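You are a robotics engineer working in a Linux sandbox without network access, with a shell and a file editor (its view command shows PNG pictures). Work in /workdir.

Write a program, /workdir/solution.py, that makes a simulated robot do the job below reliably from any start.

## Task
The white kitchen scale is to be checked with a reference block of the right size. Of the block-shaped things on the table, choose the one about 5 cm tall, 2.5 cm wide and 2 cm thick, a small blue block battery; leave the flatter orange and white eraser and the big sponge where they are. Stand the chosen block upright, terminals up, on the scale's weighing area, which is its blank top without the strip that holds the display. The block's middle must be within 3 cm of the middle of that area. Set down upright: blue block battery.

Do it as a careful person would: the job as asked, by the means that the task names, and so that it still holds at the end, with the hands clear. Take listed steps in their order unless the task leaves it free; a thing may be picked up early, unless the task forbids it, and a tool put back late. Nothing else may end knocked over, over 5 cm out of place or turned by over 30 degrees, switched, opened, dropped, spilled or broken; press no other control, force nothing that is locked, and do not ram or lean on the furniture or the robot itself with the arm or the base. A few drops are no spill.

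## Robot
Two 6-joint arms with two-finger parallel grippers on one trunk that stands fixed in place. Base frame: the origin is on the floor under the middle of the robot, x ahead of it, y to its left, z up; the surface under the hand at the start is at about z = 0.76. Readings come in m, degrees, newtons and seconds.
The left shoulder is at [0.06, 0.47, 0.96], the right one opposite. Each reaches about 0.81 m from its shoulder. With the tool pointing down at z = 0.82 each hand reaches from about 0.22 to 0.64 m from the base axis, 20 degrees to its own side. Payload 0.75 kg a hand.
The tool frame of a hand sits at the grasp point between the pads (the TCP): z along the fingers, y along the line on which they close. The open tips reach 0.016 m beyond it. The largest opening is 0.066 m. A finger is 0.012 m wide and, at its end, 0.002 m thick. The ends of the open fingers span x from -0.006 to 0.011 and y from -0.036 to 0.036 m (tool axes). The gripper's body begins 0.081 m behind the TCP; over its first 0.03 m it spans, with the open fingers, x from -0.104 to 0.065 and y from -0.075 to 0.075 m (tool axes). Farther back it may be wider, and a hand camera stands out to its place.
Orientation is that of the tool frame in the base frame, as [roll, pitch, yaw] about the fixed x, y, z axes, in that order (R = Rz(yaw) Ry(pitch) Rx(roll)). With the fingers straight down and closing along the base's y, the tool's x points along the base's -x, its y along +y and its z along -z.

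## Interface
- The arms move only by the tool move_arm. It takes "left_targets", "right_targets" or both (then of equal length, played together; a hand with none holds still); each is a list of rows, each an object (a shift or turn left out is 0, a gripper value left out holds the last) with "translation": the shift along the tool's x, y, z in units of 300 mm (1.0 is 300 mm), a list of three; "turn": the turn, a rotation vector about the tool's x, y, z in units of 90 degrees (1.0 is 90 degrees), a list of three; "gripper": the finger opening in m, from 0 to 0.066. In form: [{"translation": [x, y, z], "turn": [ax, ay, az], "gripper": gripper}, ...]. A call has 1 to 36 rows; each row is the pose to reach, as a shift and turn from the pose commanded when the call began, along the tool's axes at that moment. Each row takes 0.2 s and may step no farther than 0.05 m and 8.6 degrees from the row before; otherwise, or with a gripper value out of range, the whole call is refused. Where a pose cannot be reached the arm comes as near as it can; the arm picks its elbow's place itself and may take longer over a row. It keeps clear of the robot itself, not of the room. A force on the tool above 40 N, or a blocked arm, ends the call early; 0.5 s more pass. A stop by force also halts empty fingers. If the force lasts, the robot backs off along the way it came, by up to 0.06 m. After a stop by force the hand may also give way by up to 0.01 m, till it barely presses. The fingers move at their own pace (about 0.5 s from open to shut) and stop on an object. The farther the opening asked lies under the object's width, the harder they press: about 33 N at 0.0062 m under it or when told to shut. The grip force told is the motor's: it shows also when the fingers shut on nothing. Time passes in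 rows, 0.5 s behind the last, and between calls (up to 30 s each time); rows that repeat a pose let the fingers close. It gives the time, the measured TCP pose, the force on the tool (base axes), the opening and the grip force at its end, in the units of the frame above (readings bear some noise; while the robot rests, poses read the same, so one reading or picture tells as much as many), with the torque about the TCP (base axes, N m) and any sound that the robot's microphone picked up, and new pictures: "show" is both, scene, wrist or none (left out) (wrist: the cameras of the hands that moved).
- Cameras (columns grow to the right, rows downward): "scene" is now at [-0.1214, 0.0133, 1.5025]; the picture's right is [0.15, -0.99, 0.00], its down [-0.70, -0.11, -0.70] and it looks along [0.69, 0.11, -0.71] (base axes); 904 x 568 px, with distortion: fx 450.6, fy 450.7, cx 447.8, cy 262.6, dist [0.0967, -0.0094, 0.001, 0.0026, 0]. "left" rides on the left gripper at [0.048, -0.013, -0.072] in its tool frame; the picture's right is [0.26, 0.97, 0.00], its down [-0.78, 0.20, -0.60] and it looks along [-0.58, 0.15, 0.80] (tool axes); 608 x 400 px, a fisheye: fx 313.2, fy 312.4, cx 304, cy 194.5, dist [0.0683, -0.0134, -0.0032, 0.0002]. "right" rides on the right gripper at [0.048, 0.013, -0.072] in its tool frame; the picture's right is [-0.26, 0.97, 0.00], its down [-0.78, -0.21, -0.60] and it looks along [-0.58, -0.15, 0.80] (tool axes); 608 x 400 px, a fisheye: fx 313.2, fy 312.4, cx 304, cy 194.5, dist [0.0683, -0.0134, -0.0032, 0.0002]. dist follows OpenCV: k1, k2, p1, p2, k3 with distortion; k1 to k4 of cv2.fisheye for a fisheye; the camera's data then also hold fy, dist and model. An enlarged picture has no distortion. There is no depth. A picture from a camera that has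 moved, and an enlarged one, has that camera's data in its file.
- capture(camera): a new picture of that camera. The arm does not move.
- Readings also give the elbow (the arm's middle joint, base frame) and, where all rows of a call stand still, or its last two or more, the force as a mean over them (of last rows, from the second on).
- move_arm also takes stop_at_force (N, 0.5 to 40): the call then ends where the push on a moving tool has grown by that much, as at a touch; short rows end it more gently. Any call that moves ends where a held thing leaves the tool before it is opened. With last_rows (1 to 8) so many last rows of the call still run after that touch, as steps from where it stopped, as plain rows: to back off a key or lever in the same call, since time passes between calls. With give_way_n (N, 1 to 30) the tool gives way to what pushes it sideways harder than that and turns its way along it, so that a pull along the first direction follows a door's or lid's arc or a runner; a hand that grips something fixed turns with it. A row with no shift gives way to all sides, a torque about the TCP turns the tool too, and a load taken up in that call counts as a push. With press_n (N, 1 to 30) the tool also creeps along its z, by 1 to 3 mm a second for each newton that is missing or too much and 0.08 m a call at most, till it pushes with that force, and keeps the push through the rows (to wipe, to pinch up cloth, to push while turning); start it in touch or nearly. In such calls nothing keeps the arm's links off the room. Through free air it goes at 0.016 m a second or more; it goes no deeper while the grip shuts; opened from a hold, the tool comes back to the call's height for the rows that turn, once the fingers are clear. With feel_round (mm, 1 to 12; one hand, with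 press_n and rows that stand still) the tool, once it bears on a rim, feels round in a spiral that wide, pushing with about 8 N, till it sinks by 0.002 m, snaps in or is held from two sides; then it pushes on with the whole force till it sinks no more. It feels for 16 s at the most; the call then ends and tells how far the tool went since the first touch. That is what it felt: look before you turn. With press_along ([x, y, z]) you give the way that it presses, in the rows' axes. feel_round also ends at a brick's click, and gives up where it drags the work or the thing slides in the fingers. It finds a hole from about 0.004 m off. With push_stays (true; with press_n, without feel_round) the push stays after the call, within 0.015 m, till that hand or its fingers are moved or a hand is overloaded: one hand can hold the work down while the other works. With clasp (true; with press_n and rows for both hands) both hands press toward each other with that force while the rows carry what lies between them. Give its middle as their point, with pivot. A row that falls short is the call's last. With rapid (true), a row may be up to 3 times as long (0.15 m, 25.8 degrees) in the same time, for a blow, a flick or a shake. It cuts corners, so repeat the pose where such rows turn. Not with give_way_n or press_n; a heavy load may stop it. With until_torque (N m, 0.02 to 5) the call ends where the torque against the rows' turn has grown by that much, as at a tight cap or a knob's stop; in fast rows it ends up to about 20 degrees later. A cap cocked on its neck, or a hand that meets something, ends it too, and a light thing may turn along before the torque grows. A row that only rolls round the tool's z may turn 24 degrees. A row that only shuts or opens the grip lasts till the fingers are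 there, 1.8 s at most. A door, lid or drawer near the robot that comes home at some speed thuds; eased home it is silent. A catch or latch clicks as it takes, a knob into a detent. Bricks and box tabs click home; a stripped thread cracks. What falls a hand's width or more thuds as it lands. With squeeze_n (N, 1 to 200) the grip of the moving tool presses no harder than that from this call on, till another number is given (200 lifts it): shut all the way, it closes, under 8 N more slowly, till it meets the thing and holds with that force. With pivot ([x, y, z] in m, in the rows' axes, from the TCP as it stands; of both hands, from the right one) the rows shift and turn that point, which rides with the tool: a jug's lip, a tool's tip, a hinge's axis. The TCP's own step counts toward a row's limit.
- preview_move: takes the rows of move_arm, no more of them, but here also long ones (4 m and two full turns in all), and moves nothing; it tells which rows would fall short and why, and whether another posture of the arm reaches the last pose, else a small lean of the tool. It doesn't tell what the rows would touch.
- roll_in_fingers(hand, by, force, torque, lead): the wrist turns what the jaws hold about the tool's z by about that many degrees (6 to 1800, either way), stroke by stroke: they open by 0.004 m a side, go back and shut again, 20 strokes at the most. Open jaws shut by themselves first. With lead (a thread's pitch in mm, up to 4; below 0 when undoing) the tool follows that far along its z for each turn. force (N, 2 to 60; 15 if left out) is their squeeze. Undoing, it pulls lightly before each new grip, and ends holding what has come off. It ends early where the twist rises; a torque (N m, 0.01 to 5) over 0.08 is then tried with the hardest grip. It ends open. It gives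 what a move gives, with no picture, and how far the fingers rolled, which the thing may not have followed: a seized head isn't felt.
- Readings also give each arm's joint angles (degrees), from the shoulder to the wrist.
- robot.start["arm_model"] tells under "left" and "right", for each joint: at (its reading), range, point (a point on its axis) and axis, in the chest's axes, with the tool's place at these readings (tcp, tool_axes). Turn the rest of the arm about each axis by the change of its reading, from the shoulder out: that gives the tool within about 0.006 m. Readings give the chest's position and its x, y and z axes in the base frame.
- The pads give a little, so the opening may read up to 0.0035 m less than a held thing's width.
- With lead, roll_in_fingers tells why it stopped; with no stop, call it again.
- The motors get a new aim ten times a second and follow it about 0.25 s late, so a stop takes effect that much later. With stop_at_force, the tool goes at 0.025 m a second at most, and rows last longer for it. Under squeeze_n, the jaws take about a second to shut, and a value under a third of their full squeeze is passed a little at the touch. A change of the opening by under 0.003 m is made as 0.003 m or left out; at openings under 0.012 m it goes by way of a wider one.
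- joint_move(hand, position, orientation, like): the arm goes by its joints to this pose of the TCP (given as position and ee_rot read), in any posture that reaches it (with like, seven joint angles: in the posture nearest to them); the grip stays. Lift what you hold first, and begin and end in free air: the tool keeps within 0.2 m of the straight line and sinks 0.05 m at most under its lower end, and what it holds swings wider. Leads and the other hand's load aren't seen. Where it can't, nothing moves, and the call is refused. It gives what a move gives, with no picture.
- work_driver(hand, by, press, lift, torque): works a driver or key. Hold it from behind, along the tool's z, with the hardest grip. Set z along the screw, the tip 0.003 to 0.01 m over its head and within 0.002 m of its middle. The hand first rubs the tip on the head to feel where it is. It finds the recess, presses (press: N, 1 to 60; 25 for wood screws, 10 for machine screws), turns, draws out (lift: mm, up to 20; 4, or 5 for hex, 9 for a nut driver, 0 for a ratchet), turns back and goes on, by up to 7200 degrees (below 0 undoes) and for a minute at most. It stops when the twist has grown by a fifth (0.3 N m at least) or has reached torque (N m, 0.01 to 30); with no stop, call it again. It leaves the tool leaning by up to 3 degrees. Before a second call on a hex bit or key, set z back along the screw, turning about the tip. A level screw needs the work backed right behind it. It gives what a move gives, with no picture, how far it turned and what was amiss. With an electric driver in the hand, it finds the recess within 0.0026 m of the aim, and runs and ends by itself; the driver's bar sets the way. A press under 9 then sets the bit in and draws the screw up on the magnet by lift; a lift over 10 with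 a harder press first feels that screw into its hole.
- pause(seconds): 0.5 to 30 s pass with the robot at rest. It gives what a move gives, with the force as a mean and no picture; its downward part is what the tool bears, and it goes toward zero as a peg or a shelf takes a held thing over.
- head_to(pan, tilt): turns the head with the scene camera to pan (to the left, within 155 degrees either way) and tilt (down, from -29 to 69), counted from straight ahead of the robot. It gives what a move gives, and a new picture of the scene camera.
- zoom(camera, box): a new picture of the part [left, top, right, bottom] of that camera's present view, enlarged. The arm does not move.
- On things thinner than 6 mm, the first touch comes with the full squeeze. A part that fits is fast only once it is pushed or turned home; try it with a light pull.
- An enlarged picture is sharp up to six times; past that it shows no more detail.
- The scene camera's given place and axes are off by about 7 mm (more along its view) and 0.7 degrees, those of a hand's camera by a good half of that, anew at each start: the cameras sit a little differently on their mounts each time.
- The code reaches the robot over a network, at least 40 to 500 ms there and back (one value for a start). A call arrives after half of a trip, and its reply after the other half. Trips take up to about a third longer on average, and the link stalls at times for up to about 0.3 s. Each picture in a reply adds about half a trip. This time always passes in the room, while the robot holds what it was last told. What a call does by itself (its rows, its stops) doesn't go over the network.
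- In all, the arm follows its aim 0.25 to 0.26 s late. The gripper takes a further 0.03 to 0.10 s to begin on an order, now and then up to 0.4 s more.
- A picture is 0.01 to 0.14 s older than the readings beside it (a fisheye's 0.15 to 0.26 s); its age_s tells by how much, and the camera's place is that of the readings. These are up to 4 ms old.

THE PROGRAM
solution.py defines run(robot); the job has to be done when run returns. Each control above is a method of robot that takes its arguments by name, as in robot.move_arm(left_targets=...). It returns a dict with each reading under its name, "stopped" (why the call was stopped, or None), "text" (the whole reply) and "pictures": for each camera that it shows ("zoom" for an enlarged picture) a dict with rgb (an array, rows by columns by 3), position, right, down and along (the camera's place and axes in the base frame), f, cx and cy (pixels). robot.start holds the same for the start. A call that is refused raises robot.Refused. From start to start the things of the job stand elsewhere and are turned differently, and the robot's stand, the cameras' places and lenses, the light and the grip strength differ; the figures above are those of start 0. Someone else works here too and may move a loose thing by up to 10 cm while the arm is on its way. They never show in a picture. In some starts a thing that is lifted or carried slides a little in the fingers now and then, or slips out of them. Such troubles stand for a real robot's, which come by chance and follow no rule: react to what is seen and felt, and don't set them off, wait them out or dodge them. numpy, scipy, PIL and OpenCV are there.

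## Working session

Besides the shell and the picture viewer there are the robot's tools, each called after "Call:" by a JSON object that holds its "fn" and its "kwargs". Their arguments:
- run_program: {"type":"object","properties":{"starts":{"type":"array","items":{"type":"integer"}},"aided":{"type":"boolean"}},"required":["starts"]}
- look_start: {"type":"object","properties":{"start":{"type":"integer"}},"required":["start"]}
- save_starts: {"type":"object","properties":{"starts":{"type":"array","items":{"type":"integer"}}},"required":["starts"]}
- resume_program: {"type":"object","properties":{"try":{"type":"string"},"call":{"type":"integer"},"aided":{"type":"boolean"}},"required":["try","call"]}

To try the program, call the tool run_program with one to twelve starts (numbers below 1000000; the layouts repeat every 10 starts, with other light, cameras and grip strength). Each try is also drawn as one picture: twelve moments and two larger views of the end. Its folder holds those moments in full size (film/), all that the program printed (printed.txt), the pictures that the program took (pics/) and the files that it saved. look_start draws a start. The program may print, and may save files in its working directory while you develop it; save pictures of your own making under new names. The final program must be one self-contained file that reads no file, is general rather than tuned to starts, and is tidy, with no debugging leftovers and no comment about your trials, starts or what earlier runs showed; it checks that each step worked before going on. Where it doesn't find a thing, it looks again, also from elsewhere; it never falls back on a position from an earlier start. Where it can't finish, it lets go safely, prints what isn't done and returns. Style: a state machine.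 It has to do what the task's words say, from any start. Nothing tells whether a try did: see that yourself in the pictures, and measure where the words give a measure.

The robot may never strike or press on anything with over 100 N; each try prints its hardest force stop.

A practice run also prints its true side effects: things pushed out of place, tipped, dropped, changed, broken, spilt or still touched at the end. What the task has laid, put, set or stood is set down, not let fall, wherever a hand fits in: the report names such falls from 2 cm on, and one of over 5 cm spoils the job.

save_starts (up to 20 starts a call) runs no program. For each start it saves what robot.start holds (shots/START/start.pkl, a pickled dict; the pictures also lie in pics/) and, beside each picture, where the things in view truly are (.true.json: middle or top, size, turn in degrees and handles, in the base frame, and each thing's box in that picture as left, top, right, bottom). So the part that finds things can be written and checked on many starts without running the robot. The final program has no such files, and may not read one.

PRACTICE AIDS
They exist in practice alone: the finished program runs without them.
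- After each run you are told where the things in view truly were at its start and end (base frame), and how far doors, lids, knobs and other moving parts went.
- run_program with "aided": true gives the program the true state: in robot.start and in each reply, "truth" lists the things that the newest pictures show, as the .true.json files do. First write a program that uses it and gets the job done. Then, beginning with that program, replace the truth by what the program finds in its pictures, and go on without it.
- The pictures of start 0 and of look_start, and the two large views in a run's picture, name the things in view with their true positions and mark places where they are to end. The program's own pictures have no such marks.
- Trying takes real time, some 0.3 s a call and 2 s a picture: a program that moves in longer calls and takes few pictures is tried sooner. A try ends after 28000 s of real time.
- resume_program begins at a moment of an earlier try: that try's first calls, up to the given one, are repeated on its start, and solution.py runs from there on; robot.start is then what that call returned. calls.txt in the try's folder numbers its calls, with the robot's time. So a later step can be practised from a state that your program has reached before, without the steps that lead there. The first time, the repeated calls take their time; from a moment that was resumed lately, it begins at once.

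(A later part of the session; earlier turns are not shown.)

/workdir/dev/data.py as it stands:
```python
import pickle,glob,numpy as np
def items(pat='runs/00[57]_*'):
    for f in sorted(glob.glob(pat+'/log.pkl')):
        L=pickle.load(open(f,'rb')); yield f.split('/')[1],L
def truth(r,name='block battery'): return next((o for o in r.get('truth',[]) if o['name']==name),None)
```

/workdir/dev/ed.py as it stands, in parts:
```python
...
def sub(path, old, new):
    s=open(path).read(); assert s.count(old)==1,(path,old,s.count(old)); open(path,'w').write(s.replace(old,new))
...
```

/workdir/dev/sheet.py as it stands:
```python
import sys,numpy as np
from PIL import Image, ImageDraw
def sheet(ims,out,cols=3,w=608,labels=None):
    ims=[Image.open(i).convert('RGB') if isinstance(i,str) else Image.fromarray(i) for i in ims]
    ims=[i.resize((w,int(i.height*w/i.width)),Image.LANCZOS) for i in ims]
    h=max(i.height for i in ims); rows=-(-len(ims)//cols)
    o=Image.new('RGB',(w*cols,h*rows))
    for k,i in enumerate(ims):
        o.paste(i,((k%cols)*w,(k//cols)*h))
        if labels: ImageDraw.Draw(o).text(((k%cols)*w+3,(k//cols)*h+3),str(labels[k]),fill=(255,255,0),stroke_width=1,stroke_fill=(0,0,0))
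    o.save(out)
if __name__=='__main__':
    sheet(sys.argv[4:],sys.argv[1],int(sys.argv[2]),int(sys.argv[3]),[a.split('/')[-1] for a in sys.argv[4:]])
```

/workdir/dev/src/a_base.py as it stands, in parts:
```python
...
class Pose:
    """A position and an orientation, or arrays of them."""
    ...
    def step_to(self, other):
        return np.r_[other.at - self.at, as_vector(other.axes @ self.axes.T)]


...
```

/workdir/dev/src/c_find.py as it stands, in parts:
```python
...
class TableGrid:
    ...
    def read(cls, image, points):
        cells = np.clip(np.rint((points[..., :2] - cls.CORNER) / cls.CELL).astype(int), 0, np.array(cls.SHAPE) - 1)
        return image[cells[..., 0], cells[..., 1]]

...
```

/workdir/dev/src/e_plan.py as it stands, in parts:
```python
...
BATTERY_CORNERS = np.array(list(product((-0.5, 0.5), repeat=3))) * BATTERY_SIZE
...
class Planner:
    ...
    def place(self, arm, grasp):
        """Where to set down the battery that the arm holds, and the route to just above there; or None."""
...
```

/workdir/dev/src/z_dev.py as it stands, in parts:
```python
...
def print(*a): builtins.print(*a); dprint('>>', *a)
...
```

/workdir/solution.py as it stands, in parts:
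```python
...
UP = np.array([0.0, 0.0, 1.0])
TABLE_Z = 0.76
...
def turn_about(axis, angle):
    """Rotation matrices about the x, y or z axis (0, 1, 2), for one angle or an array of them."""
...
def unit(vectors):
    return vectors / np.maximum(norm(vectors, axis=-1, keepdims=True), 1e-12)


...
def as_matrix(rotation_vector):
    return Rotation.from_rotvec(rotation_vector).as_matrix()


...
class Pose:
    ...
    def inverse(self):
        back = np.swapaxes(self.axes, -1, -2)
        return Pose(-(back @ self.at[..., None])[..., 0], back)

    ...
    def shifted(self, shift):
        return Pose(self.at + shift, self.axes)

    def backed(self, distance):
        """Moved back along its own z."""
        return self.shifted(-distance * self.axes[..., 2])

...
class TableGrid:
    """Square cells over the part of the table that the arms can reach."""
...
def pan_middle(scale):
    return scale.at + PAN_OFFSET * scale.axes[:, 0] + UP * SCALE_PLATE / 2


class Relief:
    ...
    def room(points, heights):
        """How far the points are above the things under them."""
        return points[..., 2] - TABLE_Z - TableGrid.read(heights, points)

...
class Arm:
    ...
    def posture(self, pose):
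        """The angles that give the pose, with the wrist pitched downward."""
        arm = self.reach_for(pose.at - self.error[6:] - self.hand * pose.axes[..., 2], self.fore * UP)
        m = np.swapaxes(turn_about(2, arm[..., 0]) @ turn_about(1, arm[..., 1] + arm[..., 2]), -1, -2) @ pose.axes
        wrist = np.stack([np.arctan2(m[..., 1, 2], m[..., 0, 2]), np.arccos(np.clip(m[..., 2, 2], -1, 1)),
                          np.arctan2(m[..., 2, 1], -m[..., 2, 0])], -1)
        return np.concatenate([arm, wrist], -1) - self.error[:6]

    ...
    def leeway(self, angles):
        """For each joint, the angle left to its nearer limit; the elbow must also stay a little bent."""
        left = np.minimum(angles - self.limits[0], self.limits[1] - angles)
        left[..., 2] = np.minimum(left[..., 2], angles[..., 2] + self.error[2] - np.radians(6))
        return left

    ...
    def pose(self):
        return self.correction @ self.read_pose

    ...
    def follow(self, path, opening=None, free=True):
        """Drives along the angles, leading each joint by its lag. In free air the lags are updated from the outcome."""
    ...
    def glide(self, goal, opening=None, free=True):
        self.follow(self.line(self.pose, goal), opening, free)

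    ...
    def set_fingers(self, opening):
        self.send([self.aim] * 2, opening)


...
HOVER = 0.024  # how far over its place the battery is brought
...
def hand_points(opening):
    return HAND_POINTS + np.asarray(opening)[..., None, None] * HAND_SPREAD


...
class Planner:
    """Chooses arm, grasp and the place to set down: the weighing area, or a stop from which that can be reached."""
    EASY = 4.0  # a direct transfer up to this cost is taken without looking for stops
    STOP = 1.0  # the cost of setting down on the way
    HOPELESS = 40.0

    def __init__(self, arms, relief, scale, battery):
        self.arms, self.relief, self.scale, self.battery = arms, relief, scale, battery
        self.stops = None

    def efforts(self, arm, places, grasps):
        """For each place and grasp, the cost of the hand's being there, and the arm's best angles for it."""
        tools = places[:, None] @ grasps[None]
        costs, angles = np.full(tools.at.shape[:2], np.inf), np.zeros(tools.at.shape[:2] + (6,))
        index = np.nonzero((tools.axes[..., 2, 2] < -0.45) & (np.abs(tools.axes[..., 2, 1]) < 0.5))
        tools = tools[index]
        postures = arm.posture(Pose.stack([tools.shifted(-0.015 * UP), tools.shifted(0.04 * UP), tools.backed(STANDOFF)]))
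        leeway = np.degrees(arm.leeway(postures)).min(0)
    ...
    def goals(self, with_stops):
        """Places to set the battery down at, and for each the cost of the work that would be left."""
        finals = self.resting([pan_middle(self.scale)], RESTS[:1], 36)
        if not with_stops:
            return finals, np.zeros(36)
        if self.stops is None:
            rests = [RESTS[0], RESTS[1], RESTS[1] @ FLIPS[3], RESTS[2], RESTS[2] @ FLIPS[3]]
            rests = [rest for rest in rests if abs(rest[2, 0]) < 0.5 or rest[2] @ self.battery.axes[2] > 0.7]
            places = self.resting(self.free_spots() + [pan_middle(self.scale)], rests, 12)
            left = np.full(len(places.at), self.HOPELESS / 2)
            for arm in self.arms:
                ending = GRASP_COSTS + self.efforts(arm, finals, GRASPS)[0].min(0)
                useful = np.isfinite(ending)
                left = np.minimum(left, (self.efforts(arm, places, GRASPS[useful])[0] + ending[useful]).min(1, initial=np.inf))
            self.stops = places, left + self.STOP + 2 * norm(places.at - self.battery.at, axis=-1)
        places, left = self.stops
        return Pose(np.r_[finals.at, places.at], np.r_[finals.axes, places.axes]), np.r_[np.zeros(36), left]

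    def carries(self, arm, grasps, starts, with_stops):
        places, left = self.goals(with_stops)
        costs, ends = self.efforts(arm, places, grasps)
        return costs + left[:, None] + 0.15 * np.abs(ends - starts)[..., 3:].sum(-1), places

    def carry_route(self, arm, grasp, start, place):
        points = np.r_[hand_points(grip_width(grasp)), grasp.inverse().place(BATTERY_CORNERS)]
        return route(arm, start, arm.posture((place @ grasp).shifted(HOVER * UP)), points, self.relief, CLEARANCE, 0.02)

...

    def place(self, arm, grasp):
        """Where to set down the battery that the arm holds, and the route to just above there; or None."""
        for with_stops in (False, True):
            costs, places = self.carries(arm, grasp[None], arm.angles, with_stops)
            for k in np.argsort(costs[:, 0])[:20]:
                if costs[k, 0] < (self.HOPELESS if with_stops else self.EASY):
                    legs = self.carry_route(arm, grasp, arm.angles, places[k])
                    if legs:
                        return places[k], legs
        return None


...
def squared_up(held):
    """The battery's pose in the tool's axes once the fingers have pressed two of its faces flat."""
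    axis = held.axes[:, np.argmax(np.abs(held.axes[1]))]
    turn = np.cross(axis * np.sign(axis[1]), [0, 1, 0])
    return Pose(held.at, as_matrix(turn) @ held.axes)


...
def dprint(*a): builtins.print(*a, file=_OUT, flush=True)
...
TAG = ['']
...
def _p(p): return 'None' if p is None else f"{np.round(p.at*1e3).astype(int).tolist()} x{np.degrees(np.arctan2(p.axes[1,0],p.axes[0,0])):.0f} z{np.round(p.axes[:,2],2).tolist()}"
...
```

```bash
cd /workdir && cat dev/src/f_job.py dev/src/z_dev.py
```

```text
# ---------------------------------------------------------------- the job

def angle_between(a, b):
    return np.degrees(np.arccos(np.clip(unit(a) @ unit(b), -1, 1)))


def squared_up(held):
    """The battery's pose in the tool's axes once the fingers have pressed two of its faces flat."""
    axis = held.axes[:, np.argmax(np.abs(held.axes[1]))]
    turn = np.cross(axis * np.sign(axis[1]), [0, 1, 0])
    return Pose(held.at, as_matrix(turn) @ held.axes)


class Job:
    """The state machine. Each state is a method that does one step, checks it and returns the next state."""
    HEAD_POSES = [(0, 50), (25, 45), (-25, 45), (0, 65)]
    ON_TARGET = 0.02
    MAX_STEPS = 150
    MAX_SETBACKS = 12

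    def __init__(self, robot):
        self.link = Link(robot)
        self.arms = [Arm(self.link, "left"), Arm(self.link, "right")]
        self.scene = self.scale = self.relief = self.planner = None
        self.battery = None  # as last found
        self.sighted = None  # as the working hand's camera has it
        self.suspects = []  # places where the battery may be
        self.grasp = self.goal = None
        self.held = None  # the battery in the tool's axes, while it is in the hand
        self.at_grip = None  # takes the held battery from how it looks to how it is
        self.failures = []
        self.trouble = "it took too many steps"

    def run(self):
        state, steps, setbacks = self.survey, 0, 0
        while state is not None:
            steps += 1
            if steps > self.MAX_STEPS or setbacks > self.MAX_SETBACKS:
                state = self.give_up
            try:
                state = state()
            except (Setback, self.link.robot.Refused) as trouble:
                self.trouble = f"{state.__name__}: {trouble}"
                print("Setback in", self.trouble)
                setbacks += 1
                state = None if state == self.give_up else self.recover

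    # Looking

    def enlarge(self, point, half_height):
        """An enlarged scene picture that reaches so far above and below the point."""
        rows, columns = self.scene.light.shape
        middle = self.scene.project(point)
        half = half_height * self.scene.picture["f"] / norm(point - self.scene.camera.at) * np.array([columns / rows, 1])
        half = np.minimum(half, [columns / 2, rows / 2])
        middle = np.clip(middle, half, [columns, rows] - half)
        box = np.rint(np.r_[middle - half, middle + half]).astype(int).tolist()
        return View(self.link.call("zoom", camera="scene", box=box)["pictures"]["zoom"])

    def check_scale(self):
        """Looks at the scale again; tells whether it has been moved."""
        scale = find_scale(self.enlarge(self.scale.at, 0.22), self.scale)
        if scale is None or scale is self.scale:
            return False
        self.scale = scale
        self.relief.put_scale(scale)
        self.planner = Planner(self.arms, self.relief, scale, self.battery)
        return True

    def battery_in(self, view, spots):
        """The battery at one of the spots of a scene picture, each looked at closely, or None."""
        for spot in spots:
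            battery = fit_battery(self.enlarge(spot, 0.07), spot, self.relief)
            if battery is not None:
                return battery
            self.suspects.append(spot)
        return None

    def look_down(self, arm, point):
        """Takes the empty hand to where its camera overlooks the point; returns the picture."""
        heading = turn_about(2, np.arctan2(*(point - arm.shoulder)[1::-1]))
        for tilt, back, height in ((20, 0.18, 0.21), (35, 0.22, 0.16), (5, 0.08, 0.2)):
            tool = Pose(point + heading @ [-back, 0, height], heading @ turn_about(1, np.radians(180 - tilt)))
            if arm.leeway(arm.posture(tool)).min() > np.radians(3):
                self.travel(arm, tool)
                return arm.look()
        return None

    def sight_battery(self, own_spread):
        """Fits the battery, as it stands or lies, to a new picture of the working hand's camera."""
        view = self.arm.look()
        fit = BATTERY.search(self.sighted, own_spread, view, view.blue, 0.003)
        if fit.seen < 0.55 or fit.matched < 0.55:
            raise Setback("the hand camera does not see the battery where it was")
        self.sighted = fit.pose
        return view, fit

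    def sight_held(self):
        """Checks the grip and measures how the battery has slid in it."""
        if not self.gripping():
            raise Setback("the battery has left the fingers")
        view, tool = self.arm.look(), self.arm.pose
        expected = tool @ self.held @ self.at_grip.inverse()
        for wider in (1, 2.5):
            freedom = spread((0.003 * wider, 0.001, 0.003 * wider), (1, 6 * wider, 1), tool.axes)
            fit = BATTERY.search(expected, freedom, view, view.blue, 0.003)
            if fit.seen * fit.matched > 0.5:
                self.held = squared_up(tool.inverse() @ fit.pose @ self.at_grip)
                return

    # Moving

    def gripping(self):
        return self.held is not None and abs(self.arm.gap - grip_width(self.held.inverse())) < 0.005

    def travel(self, arm, tool):
        legs = route(arm, arm.angles, arm.posture(tool), hand_points(FULL_OPENING), self.relief, 0.07, 0.035)
        if legs is None:
            raise Setback(f"the {arm.side} hand finds no way")
        arm.follow(np.concatenate(legs), FULL_OPENING)

    def take_arm(self, arm):
        self.arm = arm
        for other in self.arms:
            if other is not arm:
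                self.park(other)

    def park(self, arm):
        if not arm.parked and arm.pose.at[2] < TABLE_Z + 0.2 and self.relief is not None:
            self.travel(arm, arm.home)
        arm.park()

    def let_go(self):
        opening = widest_opening(self.arm.pose, self.arm.gap, self.relief)
        self.arm.set_fingers(opening)
        if self.arm.gap < opening - 0.008:
            raise Setback("the fingers did not open")
        self.held = None

    # States

    def survey(self):
        """Finds the scale, the other things and the battery with the scene camera."""
        for arm in self.arms:
            self.park(arm)
        self.suspects = [] if self.battery is None else [self.battery.at]
        self.scale = self.battery = None
        for pan, tilt in self.HEAD_POSES:
            self.scene = View(self.link.call("head_to", pan=pan, tilt=tilt)["pictures"]["scene"])
            middle = self.enlarge(np.array([0.45, 0.0, TABLE_Z]), 0.3)
            for view in (middle, self.scene):
                if self.scale is None:
                    self.scale = find_scale(view)
                    if self.scale is None:
                        continue
                    self.relief = Relief(view, self.scale)
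                self.battery = self.battery_in(view, blue_spots(view, 3))
                if self.battery is not None:
                    return self.judge
        if self.scale is None:
            raise Setback("the scale is not to be seen")
        return self.search

    def search(self):
        """Looks for the battery with the hand cameras."""
        sweep = [np.array([x, y, TABLE_Z]) for y in (0.15, -0.1, 0.35, -0.35) for x in (0.5, 0.33)]
        for point in self.suspects[:3] + sweep:
            arm = min(self.arms, key=lambda arm: norm(point - arm.shoulder))
            self.take_arm(arm)
            if not arm.calibrated:
                self.calibrate()
            view = self.look_down(arm, point)
            for spot in [] if view is None else blue_spots(view, 3):
                self.battery = fit_battery(view, spot, self.relief)
                if self.battery is not None:
                    return self.judge
        raise Setback("the battery is not to be seen")

    def judge(self):
        """Ends the job if the battery stands, terminals up, in the middle of the weighing area."""
        off = norm((self.battery.at - pan_middle(self.scale))[:2])
        if off < self.ON_TARGET and angle_between(self.battery.axes[:, 2], UP) < 10:
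            for arm in self.arms:
                self.park(arm)
            print(f"Done: the battery stands on the scale, {off * 1000:.0f} mm from the middle of the weighing area.")
            return None
        self.planner = Planner(self.arms, self.relief, self.scale, self.battery)
        return self.plan

    def plan(self):
        """Chooses the arm and the grasp."""
        choice = self.planner.pick(self.failures)
        if choice is None:
            self.trouble = "no way was found to get the battery onto the scale"
            return self.give_up
        arm, self.grasp = choice
        self.take_arm(arm)
        return self.approach if arm.calibrated else self.calibrate

    def calibrate(self):
        """Learns the working arm's errors by a look at the scale."""
        arm = self.arm
        view = self.look_down(arm, self.scale.at)
        if self.check_scale():
            raise Setback("the scale has been moved")
        if view is not None:
            fit = PLATE.search(self.scale, arm.doubt(self.scale, spread(0.003, 0.5)), view, view.white, 0.006)
            if fit.seen * fit.matched > 0.45:
                arm.learn(fit, self.scale, spread(0.002, 0.4))
        arm.calibrated = True
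        return self.plan

    def approach(self):
        """Brings the open hand behind the battery and checks the battery and the grasp by the hand camera."""
        arm = self.arm
        self.failures.append(self.battery @ self.grasp)
        self.travel(arm, (self.battery @ self.grasp).backed(STANDOFF))
        self.sighted = self.battery
        view, fit = self.sight_battery(arm.doubt(self.battery, spread(0.007, (1, 1, 4))))
        self.failures.pop()
        areas = mismatch([Pose(fit.pose.at, fit.pose.axes @ flip) for flip in FLIPS], view, fit.pose.at)
        if min(areas[1:3]) < min(areas[0], areas[3]) - 0.00004:
            self.battery = Pose(self.battery.at, self.battery.axes @ FLIPS[areas.argmin()])
            return self.judge
        from_hand = arm.pose.inverse() @ fit.pose
        arm.learn(fit, self.battery, spread((0.003, 0.003, 0.001), (0.7, 0.7, 3)))
        self.sighted = arm.pose @ from_hand
        choice = self.planner.pick(self.failures, (arm, self.grasp))
        if choice is None or choice[0] is not arm:
            return self.plan
        turn = norm(self.grasp.step_to(choice[1])[3:])
        self.grasp = choice[1]
        return self.line_up if turn < np.radians(16) else self.approach

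    def line_up(self):
        """Steers the hand by its camera to just behind the battery."""
        arm = self.arm
        self.failures.append(self.battery @ self.grasp)
        for _ in range(3):
            arm.glide((self.sighted @ self.grasp).backed(0.048))
            self.sight_battery(spread(0.003, (0.7, 0.7, 2)))
            if norm(arm.pose.at - (self.sighted @ self.grasp).backed(0.048).at) < 0.004:
                return self.grip
        raise Setback("the hand does not come into line with the battery")

    def grip(self):
        """Moves in round the battery and shuts the fingers."""
        arm = self.arm
        arm.set_fingers(widest_opening(self.battery @ self.grasp, grip_width(self.grasp), self.relief))
        for _ in range(3):
            arm.glide(self.sighted @ self.grasp)
            self.sight_battery(spread(0.002, (0.5, 0.5, 1.5)))
            off = np.abs((arm.pose.inverse() @ self.sighted @ self.grasp).at)
            if off.max() < 0.003:
                break
        if off.max() > 0.008:
            raise Setback("the battery is not between the fingers")
        arm.set_fingers(0.0)
        view, tool = arm.look(), arm.pose
        self.held = squared_up(tool.inverse() @ self.sighted)
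        if not self.gripping():
            raise Setback("the fingers have not shut on the battery")
        fit = BATTERY.search(tool @ self.held, spread((0.002, 0.003, 0.002), (1.5, 3, 1.5), tool.axes), view, view.blue, 0.003)
        looks = tool.inverse() @ fit.pose if fit.seen * fit.matched > 0.5 else self.held
        self.held = Pose(looks.at, self.held.axes)
        self.at_grip = looks.inverse() @ self.held
        self.failures.pop()
        return self.carry

    def carry(self):
        """Lifts the battery until it is clear, then takes it to just above the place where it is to be set down."""
        arm, before = self.arm, self.held
        choice = self.planner.place(arm, before.inverse())
        if choice is None:
            return self.put_back
        self.goal, (up, across) = choice
        lifted = arm.pose_at(up[-1])
        too_low = lifted.at[2] - arm.pose.at[2] > 0.005
        arm.follow(arm.line(arm.pose, lifted.shifted(0.002 * UP)) if too_low else np.r_[up, across])
        self.sight_held()
        slide = before.step_to(self.held)
        if self.check_scale() or too_low or norm(slide[:3]) > 0.006 or norm(slide[3:]) > np.radians(6):
            return self.carry
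        return self.set_down

    def set_down(self):
        """Lowers the battery till it touches, and lets go if it then rests as it should."""
        for _ in range(3):
            self.arm.touch_down(self.goal @ self.held.inverse())
            self.sight_held()
            if angle_between((self.arm.pose @ self.held).axes[2], self.goal.axes[2]) < 7:
                break
            self.arm.glide(self.arm.pose.shifted(0.012 * UP))
        else:
            return self.put_back
        self.let_go()
        self.battery = self.goal
        return self.withdraw

    def put_back(self):
        """Sets the battery down right under the hand."""
        battery = self.arm.pose @ self.held
        drop = self.relief.room(battery.place(BATTERY_CORNERS), self.relief.heights).min()
        self.arm.touch_down(self.arm.pose.shifted(-drop * UP))
        self.let_go()
        self.battery = battery
        return self.withdraw

    def withdraw(self):
        """Draws the empty hand back along its fingers, clear of the battery."""
        arm = self.arm
        if arm.pose.at[2] < TABLE_Z + 0.1:
            arm.glide(arm.pose.backed(0.055).shifted(0.008 * UP))
        return self.survey

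    def recover(self):
        """After a setback: goes on with the battery if it is still in the hand, else starts afresh."""
        if self.gripping():
            return self.carry
        if self.held is not None and self.arm.gap > 0.01:
            return self.put_back
        self.held = None
        return self.withdraw

    def give_up(self):
        print("Not done: the battery has not been stood on the scale's weighing area;", self.trouble)
        if self.held is not None and self.arm.gap > 0.01:
            self.put_back()
        self.withdraw()
        for arm in self.arms:
            self.park(arm)
        return None


def run(robot):
    Job(robot).run()


# ================================================================ DEV ONLY
import pickle, builtins, traceback, time
np.set_printoptions(precision=1, suppress=True, linewidth=200)
LOG = []
FITS = []
_OUT = open('out.txt', 'w')
def dprint(*a): builtins.print(*a, file=_OUT, flush=True)
def print(*a): builtins.print(*a); dprint('>>', *a)
TAG = ['']
TRUTH = {}
def _note(r):
    for o in r.get('truth', []): TRUTH[o['name']] = o
_call = Link.call
def _logged(self, control, **kw):
    r = _call(self, control, **kw); 
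    if control != 'preview_move': LOG.append((control, TAG[0], kw, r)); _note(r)
    return r
Link.call = _logged
def _tb():
    b = TRUTH.get('block battery')
    return b and f"T{b['centre']} y{b['yaw']} t{b['tilt']}"
def _p(p): return 'None' if p is None else f"{np.round(p.at*1e3).astype(int).tolist()} x{np.degrees(np.arctan2(p.axes[1,0],p.axes[0,0])):.0f} z{np.round(p.axes[:,2],2).tolist()}"
def _wrap_state(name):
    fn = getattr(Job, name)
    def state(self):
        TAG[0] = name; t = time.process_time()
        try: return fn(self)
        finally:
            a = self.arm
            dprint(f"[{name}] t={self.link.readings['time_s']} cpu={time.process_time()-t:.1f} {a.side} q={np.degrees(a.angles).round().astype(int).tolist()} gap={a.gap} bat={_p(self.battery)} {_tb()}")
            if name == 'survey': dprint('   scale', _p(self.scale), TRUTH.get('kitchen scale', {}).get('centre'))
            if name in ('plan','approach') and self.grasp is not None:
                tl = self.battery @ self.grasp
                dprint(f"   tilt {np.degrees(np.arccos(-tl.axes[2,2])):.0f} {'cam' if tl.axes[2,0]<0 else 'mount'}-low w {grip_width(self.grasp)*1e3:.0f} at {self.grasp.at*1e3} err {np.degrees(a.error[:6])} {a.error[6:]*1e3}")
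            if name == 'carry': dprint('   goal', _p(self.goal))
    state.__name__ = name
    setattr(Job, name, state)
for _n in 'survey search judge plan calibrate approach line_up grip carry set_down put_back withdraw recover give_up'.split(): _wrap_state(_n)
_search = Block.search
def _s(self, prior, freedom, view, image, width):
    f = _search(self, prior, freedom, view, image, width); s = prior.step_to(f.pose)
    kind = 'bat' if self is BATTERY else 'plate'
    FITS.append((TAG[0], kind, next(k for k in range(len(LOG)-1, -1, -1) if any(p is view.picture for p in LOG[k][3].get('pictures', {}).values())), view.camera.at, view.camera.axes, prior.at, prior.axes, f.pose.at, f.pose.axes, f.seen, f.matched))
    if view.picture.get('model') == 'fisheye':
        dprint(f"     fit {kind} d={s[:3]*1e3} {np.degrees(s[3:])} seen {f.seen:.2f} m {f.matched:.2f} -> {_p(f.pose)} {_tb() if kind=='bat' else ''}")
    return f
Block.search = _s
_follow = Arm.follow
def _f(self, path, opening=None, free=True):
    try: _follow(self, path, opening, free)
    finally:
        e = self.pose_at(path[-1]).step_to(self.pose)
        dprint(f"     move n={len(path)} z={self.pose.at[2]*1e3:.1f} e={e[:3]*1e3} dq={np.degrees(self.angles-path[-1])}" + ('' if free else ' slow'))
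Arm.follow = _f
_td = Arm.touch_down
def _t(self, tool):
    k = len(LOG)
    try: _td(self, tool)
    finally:
        dprint('     touch', f'want {tool.at[2]*1e3:.0f} got {self.pose.at[2]*1e3:.0f}', [round(r[self.side+'_position'][2]*1e3,1) for m,t,kw,r in LOG[k:]], 'Fz', [round(r[self.side+'_force'][2]) for m,t,kw,r in LOG[k:]][-5:], _tb())
Arm.touch_down = _t
_mm = mismatch
def mismatch(poses, view, spot):
    a = _mm(poses, view, spot); b = poses[a.argmin()]
    alt = min((x for x, p in zip(a, poses) if p.axes[:, 2] @ b.axes[:, 2] < 0.7), default=0)
    dprint(f"     mismatch {a.min()*1e6:.0f} alt {alt*1e6:.0f}", a*1e6 if len(a) == 4 else ''); return a
def prepare(job): pass
#EXTRA
def run(robot):
    LOG.append(('start', '', {}, robot.start)); _note(robot.start)
    job = Job(robot)
    try:
        prepare(job)
        job.run()
    except Exception:
        dprint(traceback.format_exc()); raise
    finally:
        for a in job.arms: dprint(a.side, 'lag', np.round(np.degrees(a.lag), 2).tolist())
        pickle.dump(LOG, open('log.pkl', 'wb')); pickle.dump(FITS, open('fits.pkl', 'wb'))
```

View /workdir/dev/a.png

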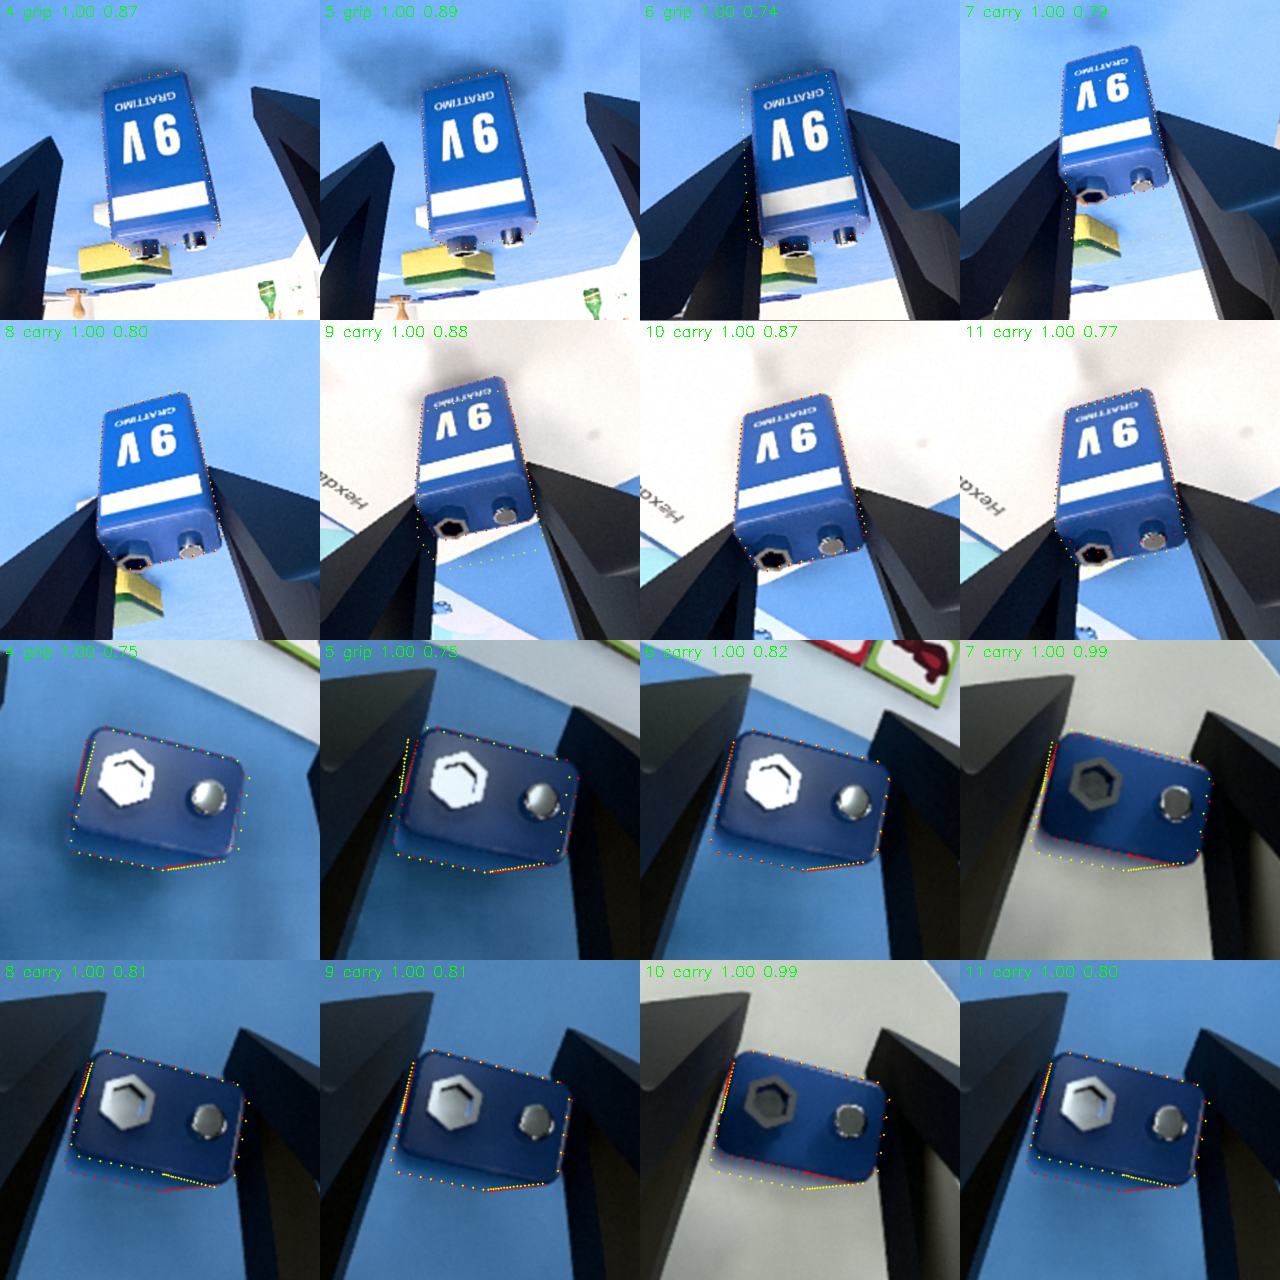

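```bash
cd /workdir && ls; ls runs 2>/dev/null | head -3; cat dev/lib.py | head -40; cat dev/sum.py; cat dev/ed.py; cat dev/showfits.py
```

```text
__pycache__
dev
pics
runs
shots
solution.py
start0
002_start2
003_start2
004_start0
import sys,glob,pickle,time
sys.path.insert(0,'/workdir/dev')
from data import items,truth
from sheet import sheet
exec(''.join(open(f).read() for f in sorted(glob.glob('/workdir/dev/src/[a-y]_*.py'))))
np.set_printoptions(precision=1,suppress=True,linewidth=200)
def draw(view,block,poses,crop=None,size=360):
    im=view.picture['rgb'].copy(); S=3
    im=cv2.resize(im,None,fx=S,fy=S,interpolation=cv2.INTER_CUBIC); allp=[]
    for pose,col in zip(poses,[(255,255,0),(255,0,0),(0,255,0)]):
        P,n,w=block.outline(pose,view); px=(view.project(P[w>0])+.5)*S; allp.append(px)
        for u,v in px:
            if abs(u)<1e4 and abs(v)<1e4: cv2.circle(im,(int(u),int(v)),2,col,-1)
    if crop:
        px=allp[0]; c=(px.min(0)+px.max(0))/2; h=np.ptp(px,axis=0).max()*crop/2
        im=cv2.warpAffine(im,np.array([[1,0,h-c[0]],[0,1,h-c[1]]]),(int(2*h),int(2*h)))
    return im
def true_upright(b): return Pose(np.array([*b['centre'][:2],b['centre'][2]-0.024+BATTERY_SIZE[2]/2]),turn_about(2,np.radians(b['yaw'])))
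def true_scale(L):
    s=next(truth(r,'kitchen scale pan') for m,t,kw,r in L if truth(r,'kitchen scale pan'))
    R=turn_about(2,np.radians(s['yaw']+90)); return Pose(np.r_[s['top'][:2],0.778-SCALE_PLATE/2]-R[:,0]*0.018,R)
import sys,glob,re
for d in sorted(glob.glob(f'/workdir/runs/{sys.argv[1]}_start*'),key=lambda s:int(s.split('start')[1])):
    if len(sys.argv)>2 and d.split('start')[1] not in sys.argv[2:]: continue
    T=open(d+'/out.txt').read().split('\n'); print('==',d.split('/')[-1])
    seq=[]; prev=None
    for i,l in enumerate(T):
        m=re.match(r'\[(\w+)\] t=([\d.]+) cpu=([\d.]+) (\w+) q=(\[.*?\]) gap=(\S+) bat=(.*)',l)
        if m:
            s=m.group(1); seq.append(s[:4])
            if s=='survey': print('  survey',m.group(2),m.group(7)[:110], '|', T[i-1].strip()[:30])
            if s=='grip': print('  grip',m.group(4),m.group(5),tilt,m.group(6),m.group(7).split('T')[-1])
            if s=='carry': lastq=m.group(5)
        elif l.startswith('   tilt'): tilt=l.split(' err')[0].strip()
        elif l.startswith('     touch'): print('  ',lastq,re.sub(r'\[.*\] Fz',lambda m:str(m.group(0).count(',')+1)+' steps Fz',l.strip()))
        elif l.startswith(('>>','Trace','  File')) or 'Error' in l: print('  ',l[:170])
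    print('  ',' '.join(seq)[:400])
A='dev/src/a_base.py'; B='dev/src/b_vision.py'; C='dev/src/c_find.py'; D='dev/src/d_arm.py'; P='dev/src/e_plan.py'; J='dev/src/f_job.py'; Z='dev/src/z_dev.py'
def sub(path, old, new):
    s=open(path).read(); assert s.count(old)==1,(path,old,s.count(old)); open(path,'w').write(s.replace(old,new))
def cut(path, a, b, new):
    s=open(path).read(); assert s.count(a)==1,(path,a,s.count(a)); i=s.index(a); j=s.index(b,i+1) if b else len(s); open(path,'w').write(s[:i]+new+s[j:])
exec(open('/workdir/dev/lib.py').read())
run=sys.argv[1]; tags=sys.argv[2].split(',') if len(sys.argv)>2 else None
L=pickle.load(open(f'runs/{run}/log.pkl','rb')); F=pickle.load(open(f'runs/{run}/fits.pkl','rb'))
ims=[]
for n,(tag,kind,k,cat,cax,pat,pax,fat,fax,seen,m) in enumerate(F):
    if tags and tag not in tags and str(n) not in tags: continue
    pic=list(L[k][3]['pictures'].values())[0]
    if pic.get('model')!='fisheye': continue
    v=View(pic); v.camera=Pose(cat,cax)
    im=draw(v,BATTERY if kind=='bat' else PLATE,[Pose(pat,pax),Pose(fat,fax)],crop=1.8 if kind=='bat' else None)
    im=cv2.resize(im,(320,320),interpolation=cv2.INTER_AREA)
    cv2.putText(im,f'{n} {tag} {seen:.2f} {m:.2f}',(4,16),0,.5,(0,255,0),1); ims.append(im)
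while len(ims)%4: ims.append(ims[0]*0)
out=np.vstack([np.hstack(ims[i:i+4]) for i in range(0,len(ims),4)])
cv2.imwrite('dev/a.png',out[...,::-1]); print(out.shape)
```

```bash
cd /workdir && cat > dev/t15.py <<'EOF'
exec(open('/workdir/dev/lib.py').read())
# per in-hand fit: slide, least and most moved corner
for d in sorted(glob.glob('runs/01[012]_start*')+glob.glob('runs/009_start*')):
    try: L=pickle.load(open(d+'/log.pkl','rb')); F=pickle.load(open(d+'/fits.pkl','rb'))
    except Exception as e: continue
    print(d)
    for n,(tag,kind,k,cat,cax,pat,pax,fat,fax,seen,m) in enumerate(F):
        if kind!='bat' or tag not in('carry','set_down'): continue
        p,f=Pose(pat,pax),Pose(fat,fax); s=p.step_to(f)
        mv=norm(p.place(BATTERY_CORNERS)-f.place(BATTERY_CORNERS),axis=1)*1e3
        b=truth(L[k][3],'block battery')
        if mv.max()>1.0: print(f'  {n} {tag} d={norm(s[:3])*1e3:.1f} r={np.degrees(norm(s[3:])):.1f} corners {mv.min():.1f}..{mv.max():.1f} m {m:.2f}', b and b['tilt'])
EOF
python3 dev/t15.py
```

```text
runs/009_start0
runs/009_start5
  9 set_down d=0.9 r=1.2 corners 0.6..1.4 m 0.67 0
  33 carry d=1.5 r=0.4 corners 1.4..1.7 m 0.82 2
  35 carry d=2.1 r=7.1 corners 1.5..5.2 m 0.87 0
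runs/010_start0
runs/011_start1
  8 carry d=0.9 r=0.3 corners 0.9..1.0 m 0.78 0
  9 carry d=1.4 r=0.7 corners 1.2..1.7 m 0.81 1
  11 set_down d=3.1 r=0.8 corners 2.8..3.3 m 0.80 2
runs/011_start11
  10 carry d=0.9 r=2.2 corners 0.2..1.9 m 0.80 4
  96 carry d=0.9 r=2.9 corners 1.0..2.0 m 0.83 4
  102 carry d=1.7 r=3.2 corners 1.5..2.8 m 0.81 5
runs/011_start5
runs/011_start9
  8 carry d=2.9 r=0.5 corners 2.7..3.1 m 0.76 1
  9 carry d=4.1 r=3.8 corners 2.7..5.7 m 0.98 7
runs/012_start11
  6 carry d=0.8 r=0.8 corners 0.6..1.0 m 0.76 1
  7 carry d=2.0 r=1.0 corners 1.9..2.2 m 0.86 1
  8 set_down d=1.0 r=0.9 corners 0.6..1.4 m 0.86 1
runs/012_start2
  7 carry d=0.9 r=2.5 corners 0.5..2.1 m 0.83 1
  8 set_down d=0.6 r=1.8 corners 0.4..1.4 m 0.85 4
runs/012_start3
  7 carry d=1.0 r=0.3 corners 0.9..1.2 m 0.77 1
  8 set_down d=1.3 r=1.5 corners 0.7..2.0 m 0.89 1
runs/012_start4
  7 carry d=12.8 r=10.4 corners 10.8..15.8 m 0.79 11
  9 carry d=7.9 r=2.1 corners 7.5..8.4 m 0.88 2
  10 carry d=1.2 r=0.5 corners 1.0..1.4 m 0.87 2
  11 carry d=3.4 r=3.9 corners 3.0..4.4 m 0.77 1
  12 set_down d=1.1 r=0.6 corners 1.0..1.3 m 0.79 3
runs/012_start7
  7 carry d=1.8 r=5.4 corners 1.7..3.7 m 0.89 2
runs/012_start9
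  7 carry d=2.0 r=6.4 corners 1.1..4.7 m 0.99 2
  8 carry d=1.9 r=6.2 corners 1.1..4.5 m 0.81 5
  10 carry d=2.2 r=6.0 corners 0.3..4.8 m 0.99 1
  11 carry d=1.9 r=5.8 corners 0.6..4.4 m 0.80 6
  12 set_down d=1.4 r=1.5 corners 1.0..1.9 m 0.75 0
```

```bash
cd /workdir && cat > /tmp/e1.py <<'EOF'
exec(open('dev/ed.py').read())
sub(J,'''                self.held = squared_up(tool.inverse() @ fit.pose @ self.at_grip)
                return
''','''                # A side seen at a grazing angle mirrors its background and may feign a small tilt about a corner.
                travel = norm(fit.pose.place(BATTERY_CORNERS) - expected.place(BATTERY_CORNERS), axis=1)
                if travel.min() > 0.0022 or travel.max() > 0.006:
                    self.held = squared_up(tool.inverse() @ fit.pose @ self.at_grip)
                return
''')
sub(P,'''    STOP = 1.0  # the cost of setting down on the way
    HOPELESS = 40.0

    def __init__(self, arms, relief, scale, battery):
        self.arms, self.relief, self.scale, self.battery = arms, relief, scale, battery
''','''    HOPELESS = 40.0

    def __init__(self, arms, relief, scale, battery, stop_cost):
        self.arms, self.relief, self.scale, self.battery = arms, relief, scale, battery
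        self.stop_cost = stop_cost
''')
sub(P,'left + self.STOP + 2','left + self.stop_cost + 2')
sub(P,'''    def place(self, arm, grasp):
        """Where to set down the battery that the arm holds, and the route to just above there; or None."""
        for with_stops in (False, True):
            costs, places = self.carries(arm, grasp[None], arm.angles, with_stops)
''','''    def place(self, arm, grasp, begun=None):
        """Where to set down the held battery, and the route to just above there; or None. A place begun with costs less."""
        for with_stops in (False, True):
            costs, places = self.carries(arm, grasp[None], arm.angles, with_stops)
            if begun is not None:
                costs[norm(places.at - begun.at, axis=1) < 0.002] -= 2.0
''')
sub(J,'''        self.planner = Planner(self.arms, self.relief, scale, self.battery)
''','''        self.new_planner()
''')
sub(J,'''        self.planner = Planner(self.arms, self.relief, self.scale, self.battery)
        return self.plan
''','''        self.new_planner()
        return self.plan
''')
sub(J,'''    # Looking

''','''    def new_planner(self):
        self.planner = Planner(self.arms, self.relief, self.scale, self.battery, stop_cost=1.0 + self.set_downs)

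    # Looking

''')
sub(J,'''        self.failures = []
''','''        self.failures = []  # hand poses at which a grasp did not work out
        self.set_downs = 0
''')
sub(J,'''        self.battery = self.goal
        return self.withdraw
''','''        self.battery = self.goal
        self.set_downs += 1
        return self.withdraw
''')
sub(J,'''choice = self.planner.place(arm, before.inverse())''','''choice = self.planner.place(arm, before.inverse(), self.goal)''')
sub(J,'''        self.at_grip = looks.inverse() @ self.held
''','''        self.at_grip = looks.inverse() @ self.held
        self.goal = None
''')
EOF
python3 /tmp/e1.py && cat dev/build.sh && ls dev && cat > dev/x_drop.py <<'EOF'
# staged topple: grip, carry to a chosen place, tilt and open
def prepare(job):
    state = job.survey
    while state != job.carry: state = state()
    arm = job.arm
    rng = np.random.default_rng(int(abs(job.link.robot.start['left_position'][0])*1e4)+SEED)
    TAG[0] = 'stage'
    b0 = job.battery
    arm.glide(arm.pose.shifted(0.04*UP))
    where = WHERE(job, rng)
    b = arm.pose @ job.held
    for _ in range(200):
        axis = rng.normal(size=3)*[1,1,0]; 
        want = Pose(np.r_[where[:2], where[2]+0.045], as_matrix(unit(axis)*np.radians(rng.uniform(28,40))) @ turn_about(2, rng.uniform(-.5,.5)) @ b.axes)
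        tool = want @ job.held.inverse()
        q = arm.posture(tool)
        if arm.leeway(q).min() > 0.05 and q[4] > 0.25 and np.abs(q-arm.angles).max() < 1.0 and job.relief.room(tool.place(hand_points(0.066)), job.relief.wide).min() > 0.012: break
    else: dprint('no stage pose')
    legs = job.planner.carry_route(arm, job.held.inverse(), arm.angles, want.shifted(-HOVER*UP))
    arm.follow(np.concatenate(legs))
    arm.set_fingers(0.066)
    job.held = None
    arm.glide(arm.pose.backed(0.05))
    job.battery = Pose(want.at, b0.axes)
    dprint('STAGED', _p(want))
EOF
cat > dev/x1.py <<'EOF'
SEED=1
def WHERE(job, rng):
    a, b = job.battery.at, pan_middle(job.scale)
    p = a + rng.uniform(0.0, 1.0)*(b-a)
    return np.r_[p[:2], TABLE_Z + float(TableGrid.read(job.relief.wide, p))]
EOF
cat dev/x1.py dev/x_drop.py > dev/x.py; dev/build.sh dev dev/x.py; grep -n "def prepare" solution.py
```

```text
#!/bin/bash
# build.sh final | dev [extra.py]
cd /workdir
cat dev/src/[a-y]_*.py > solution.py
if [ "$1" != final ]; then
python3 - "$2" <<'P'
import sys
s=open('dev/src/z_dev.py').read()
if sys.argv[1]: s=s.replace('#EXTRA',open(sys.argv[1]).read())
open('solution.py','a').write(s)
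P
fi
python3 -m py_compile solution.py && wc -l solution.py
a.png
an1.py
an3.py
an4.py
b.png
build.sh
data.py
ed.py
exp1.py
exp2.py
exp3.py
exp4.py
exp5.py
head.py
kin.py
lib.py
sheet.py
sheet0.png
sheet12.png
sheet16.png
sheet4.png
sheet8.png
showfits.py
src
src_v1
sum.py
t1.py
t10.py
t11.py
t12.py
t13.py
t14.py
t15.py
t2.py
t3.py
t4.py
t5.py
t6.py
t7.py
t8.py
t9.py
v1.py
v2.py
v3.py
x_short.py
1326 solution.py
1284:def prepare(job): pass
1291:def prepare(job):
```

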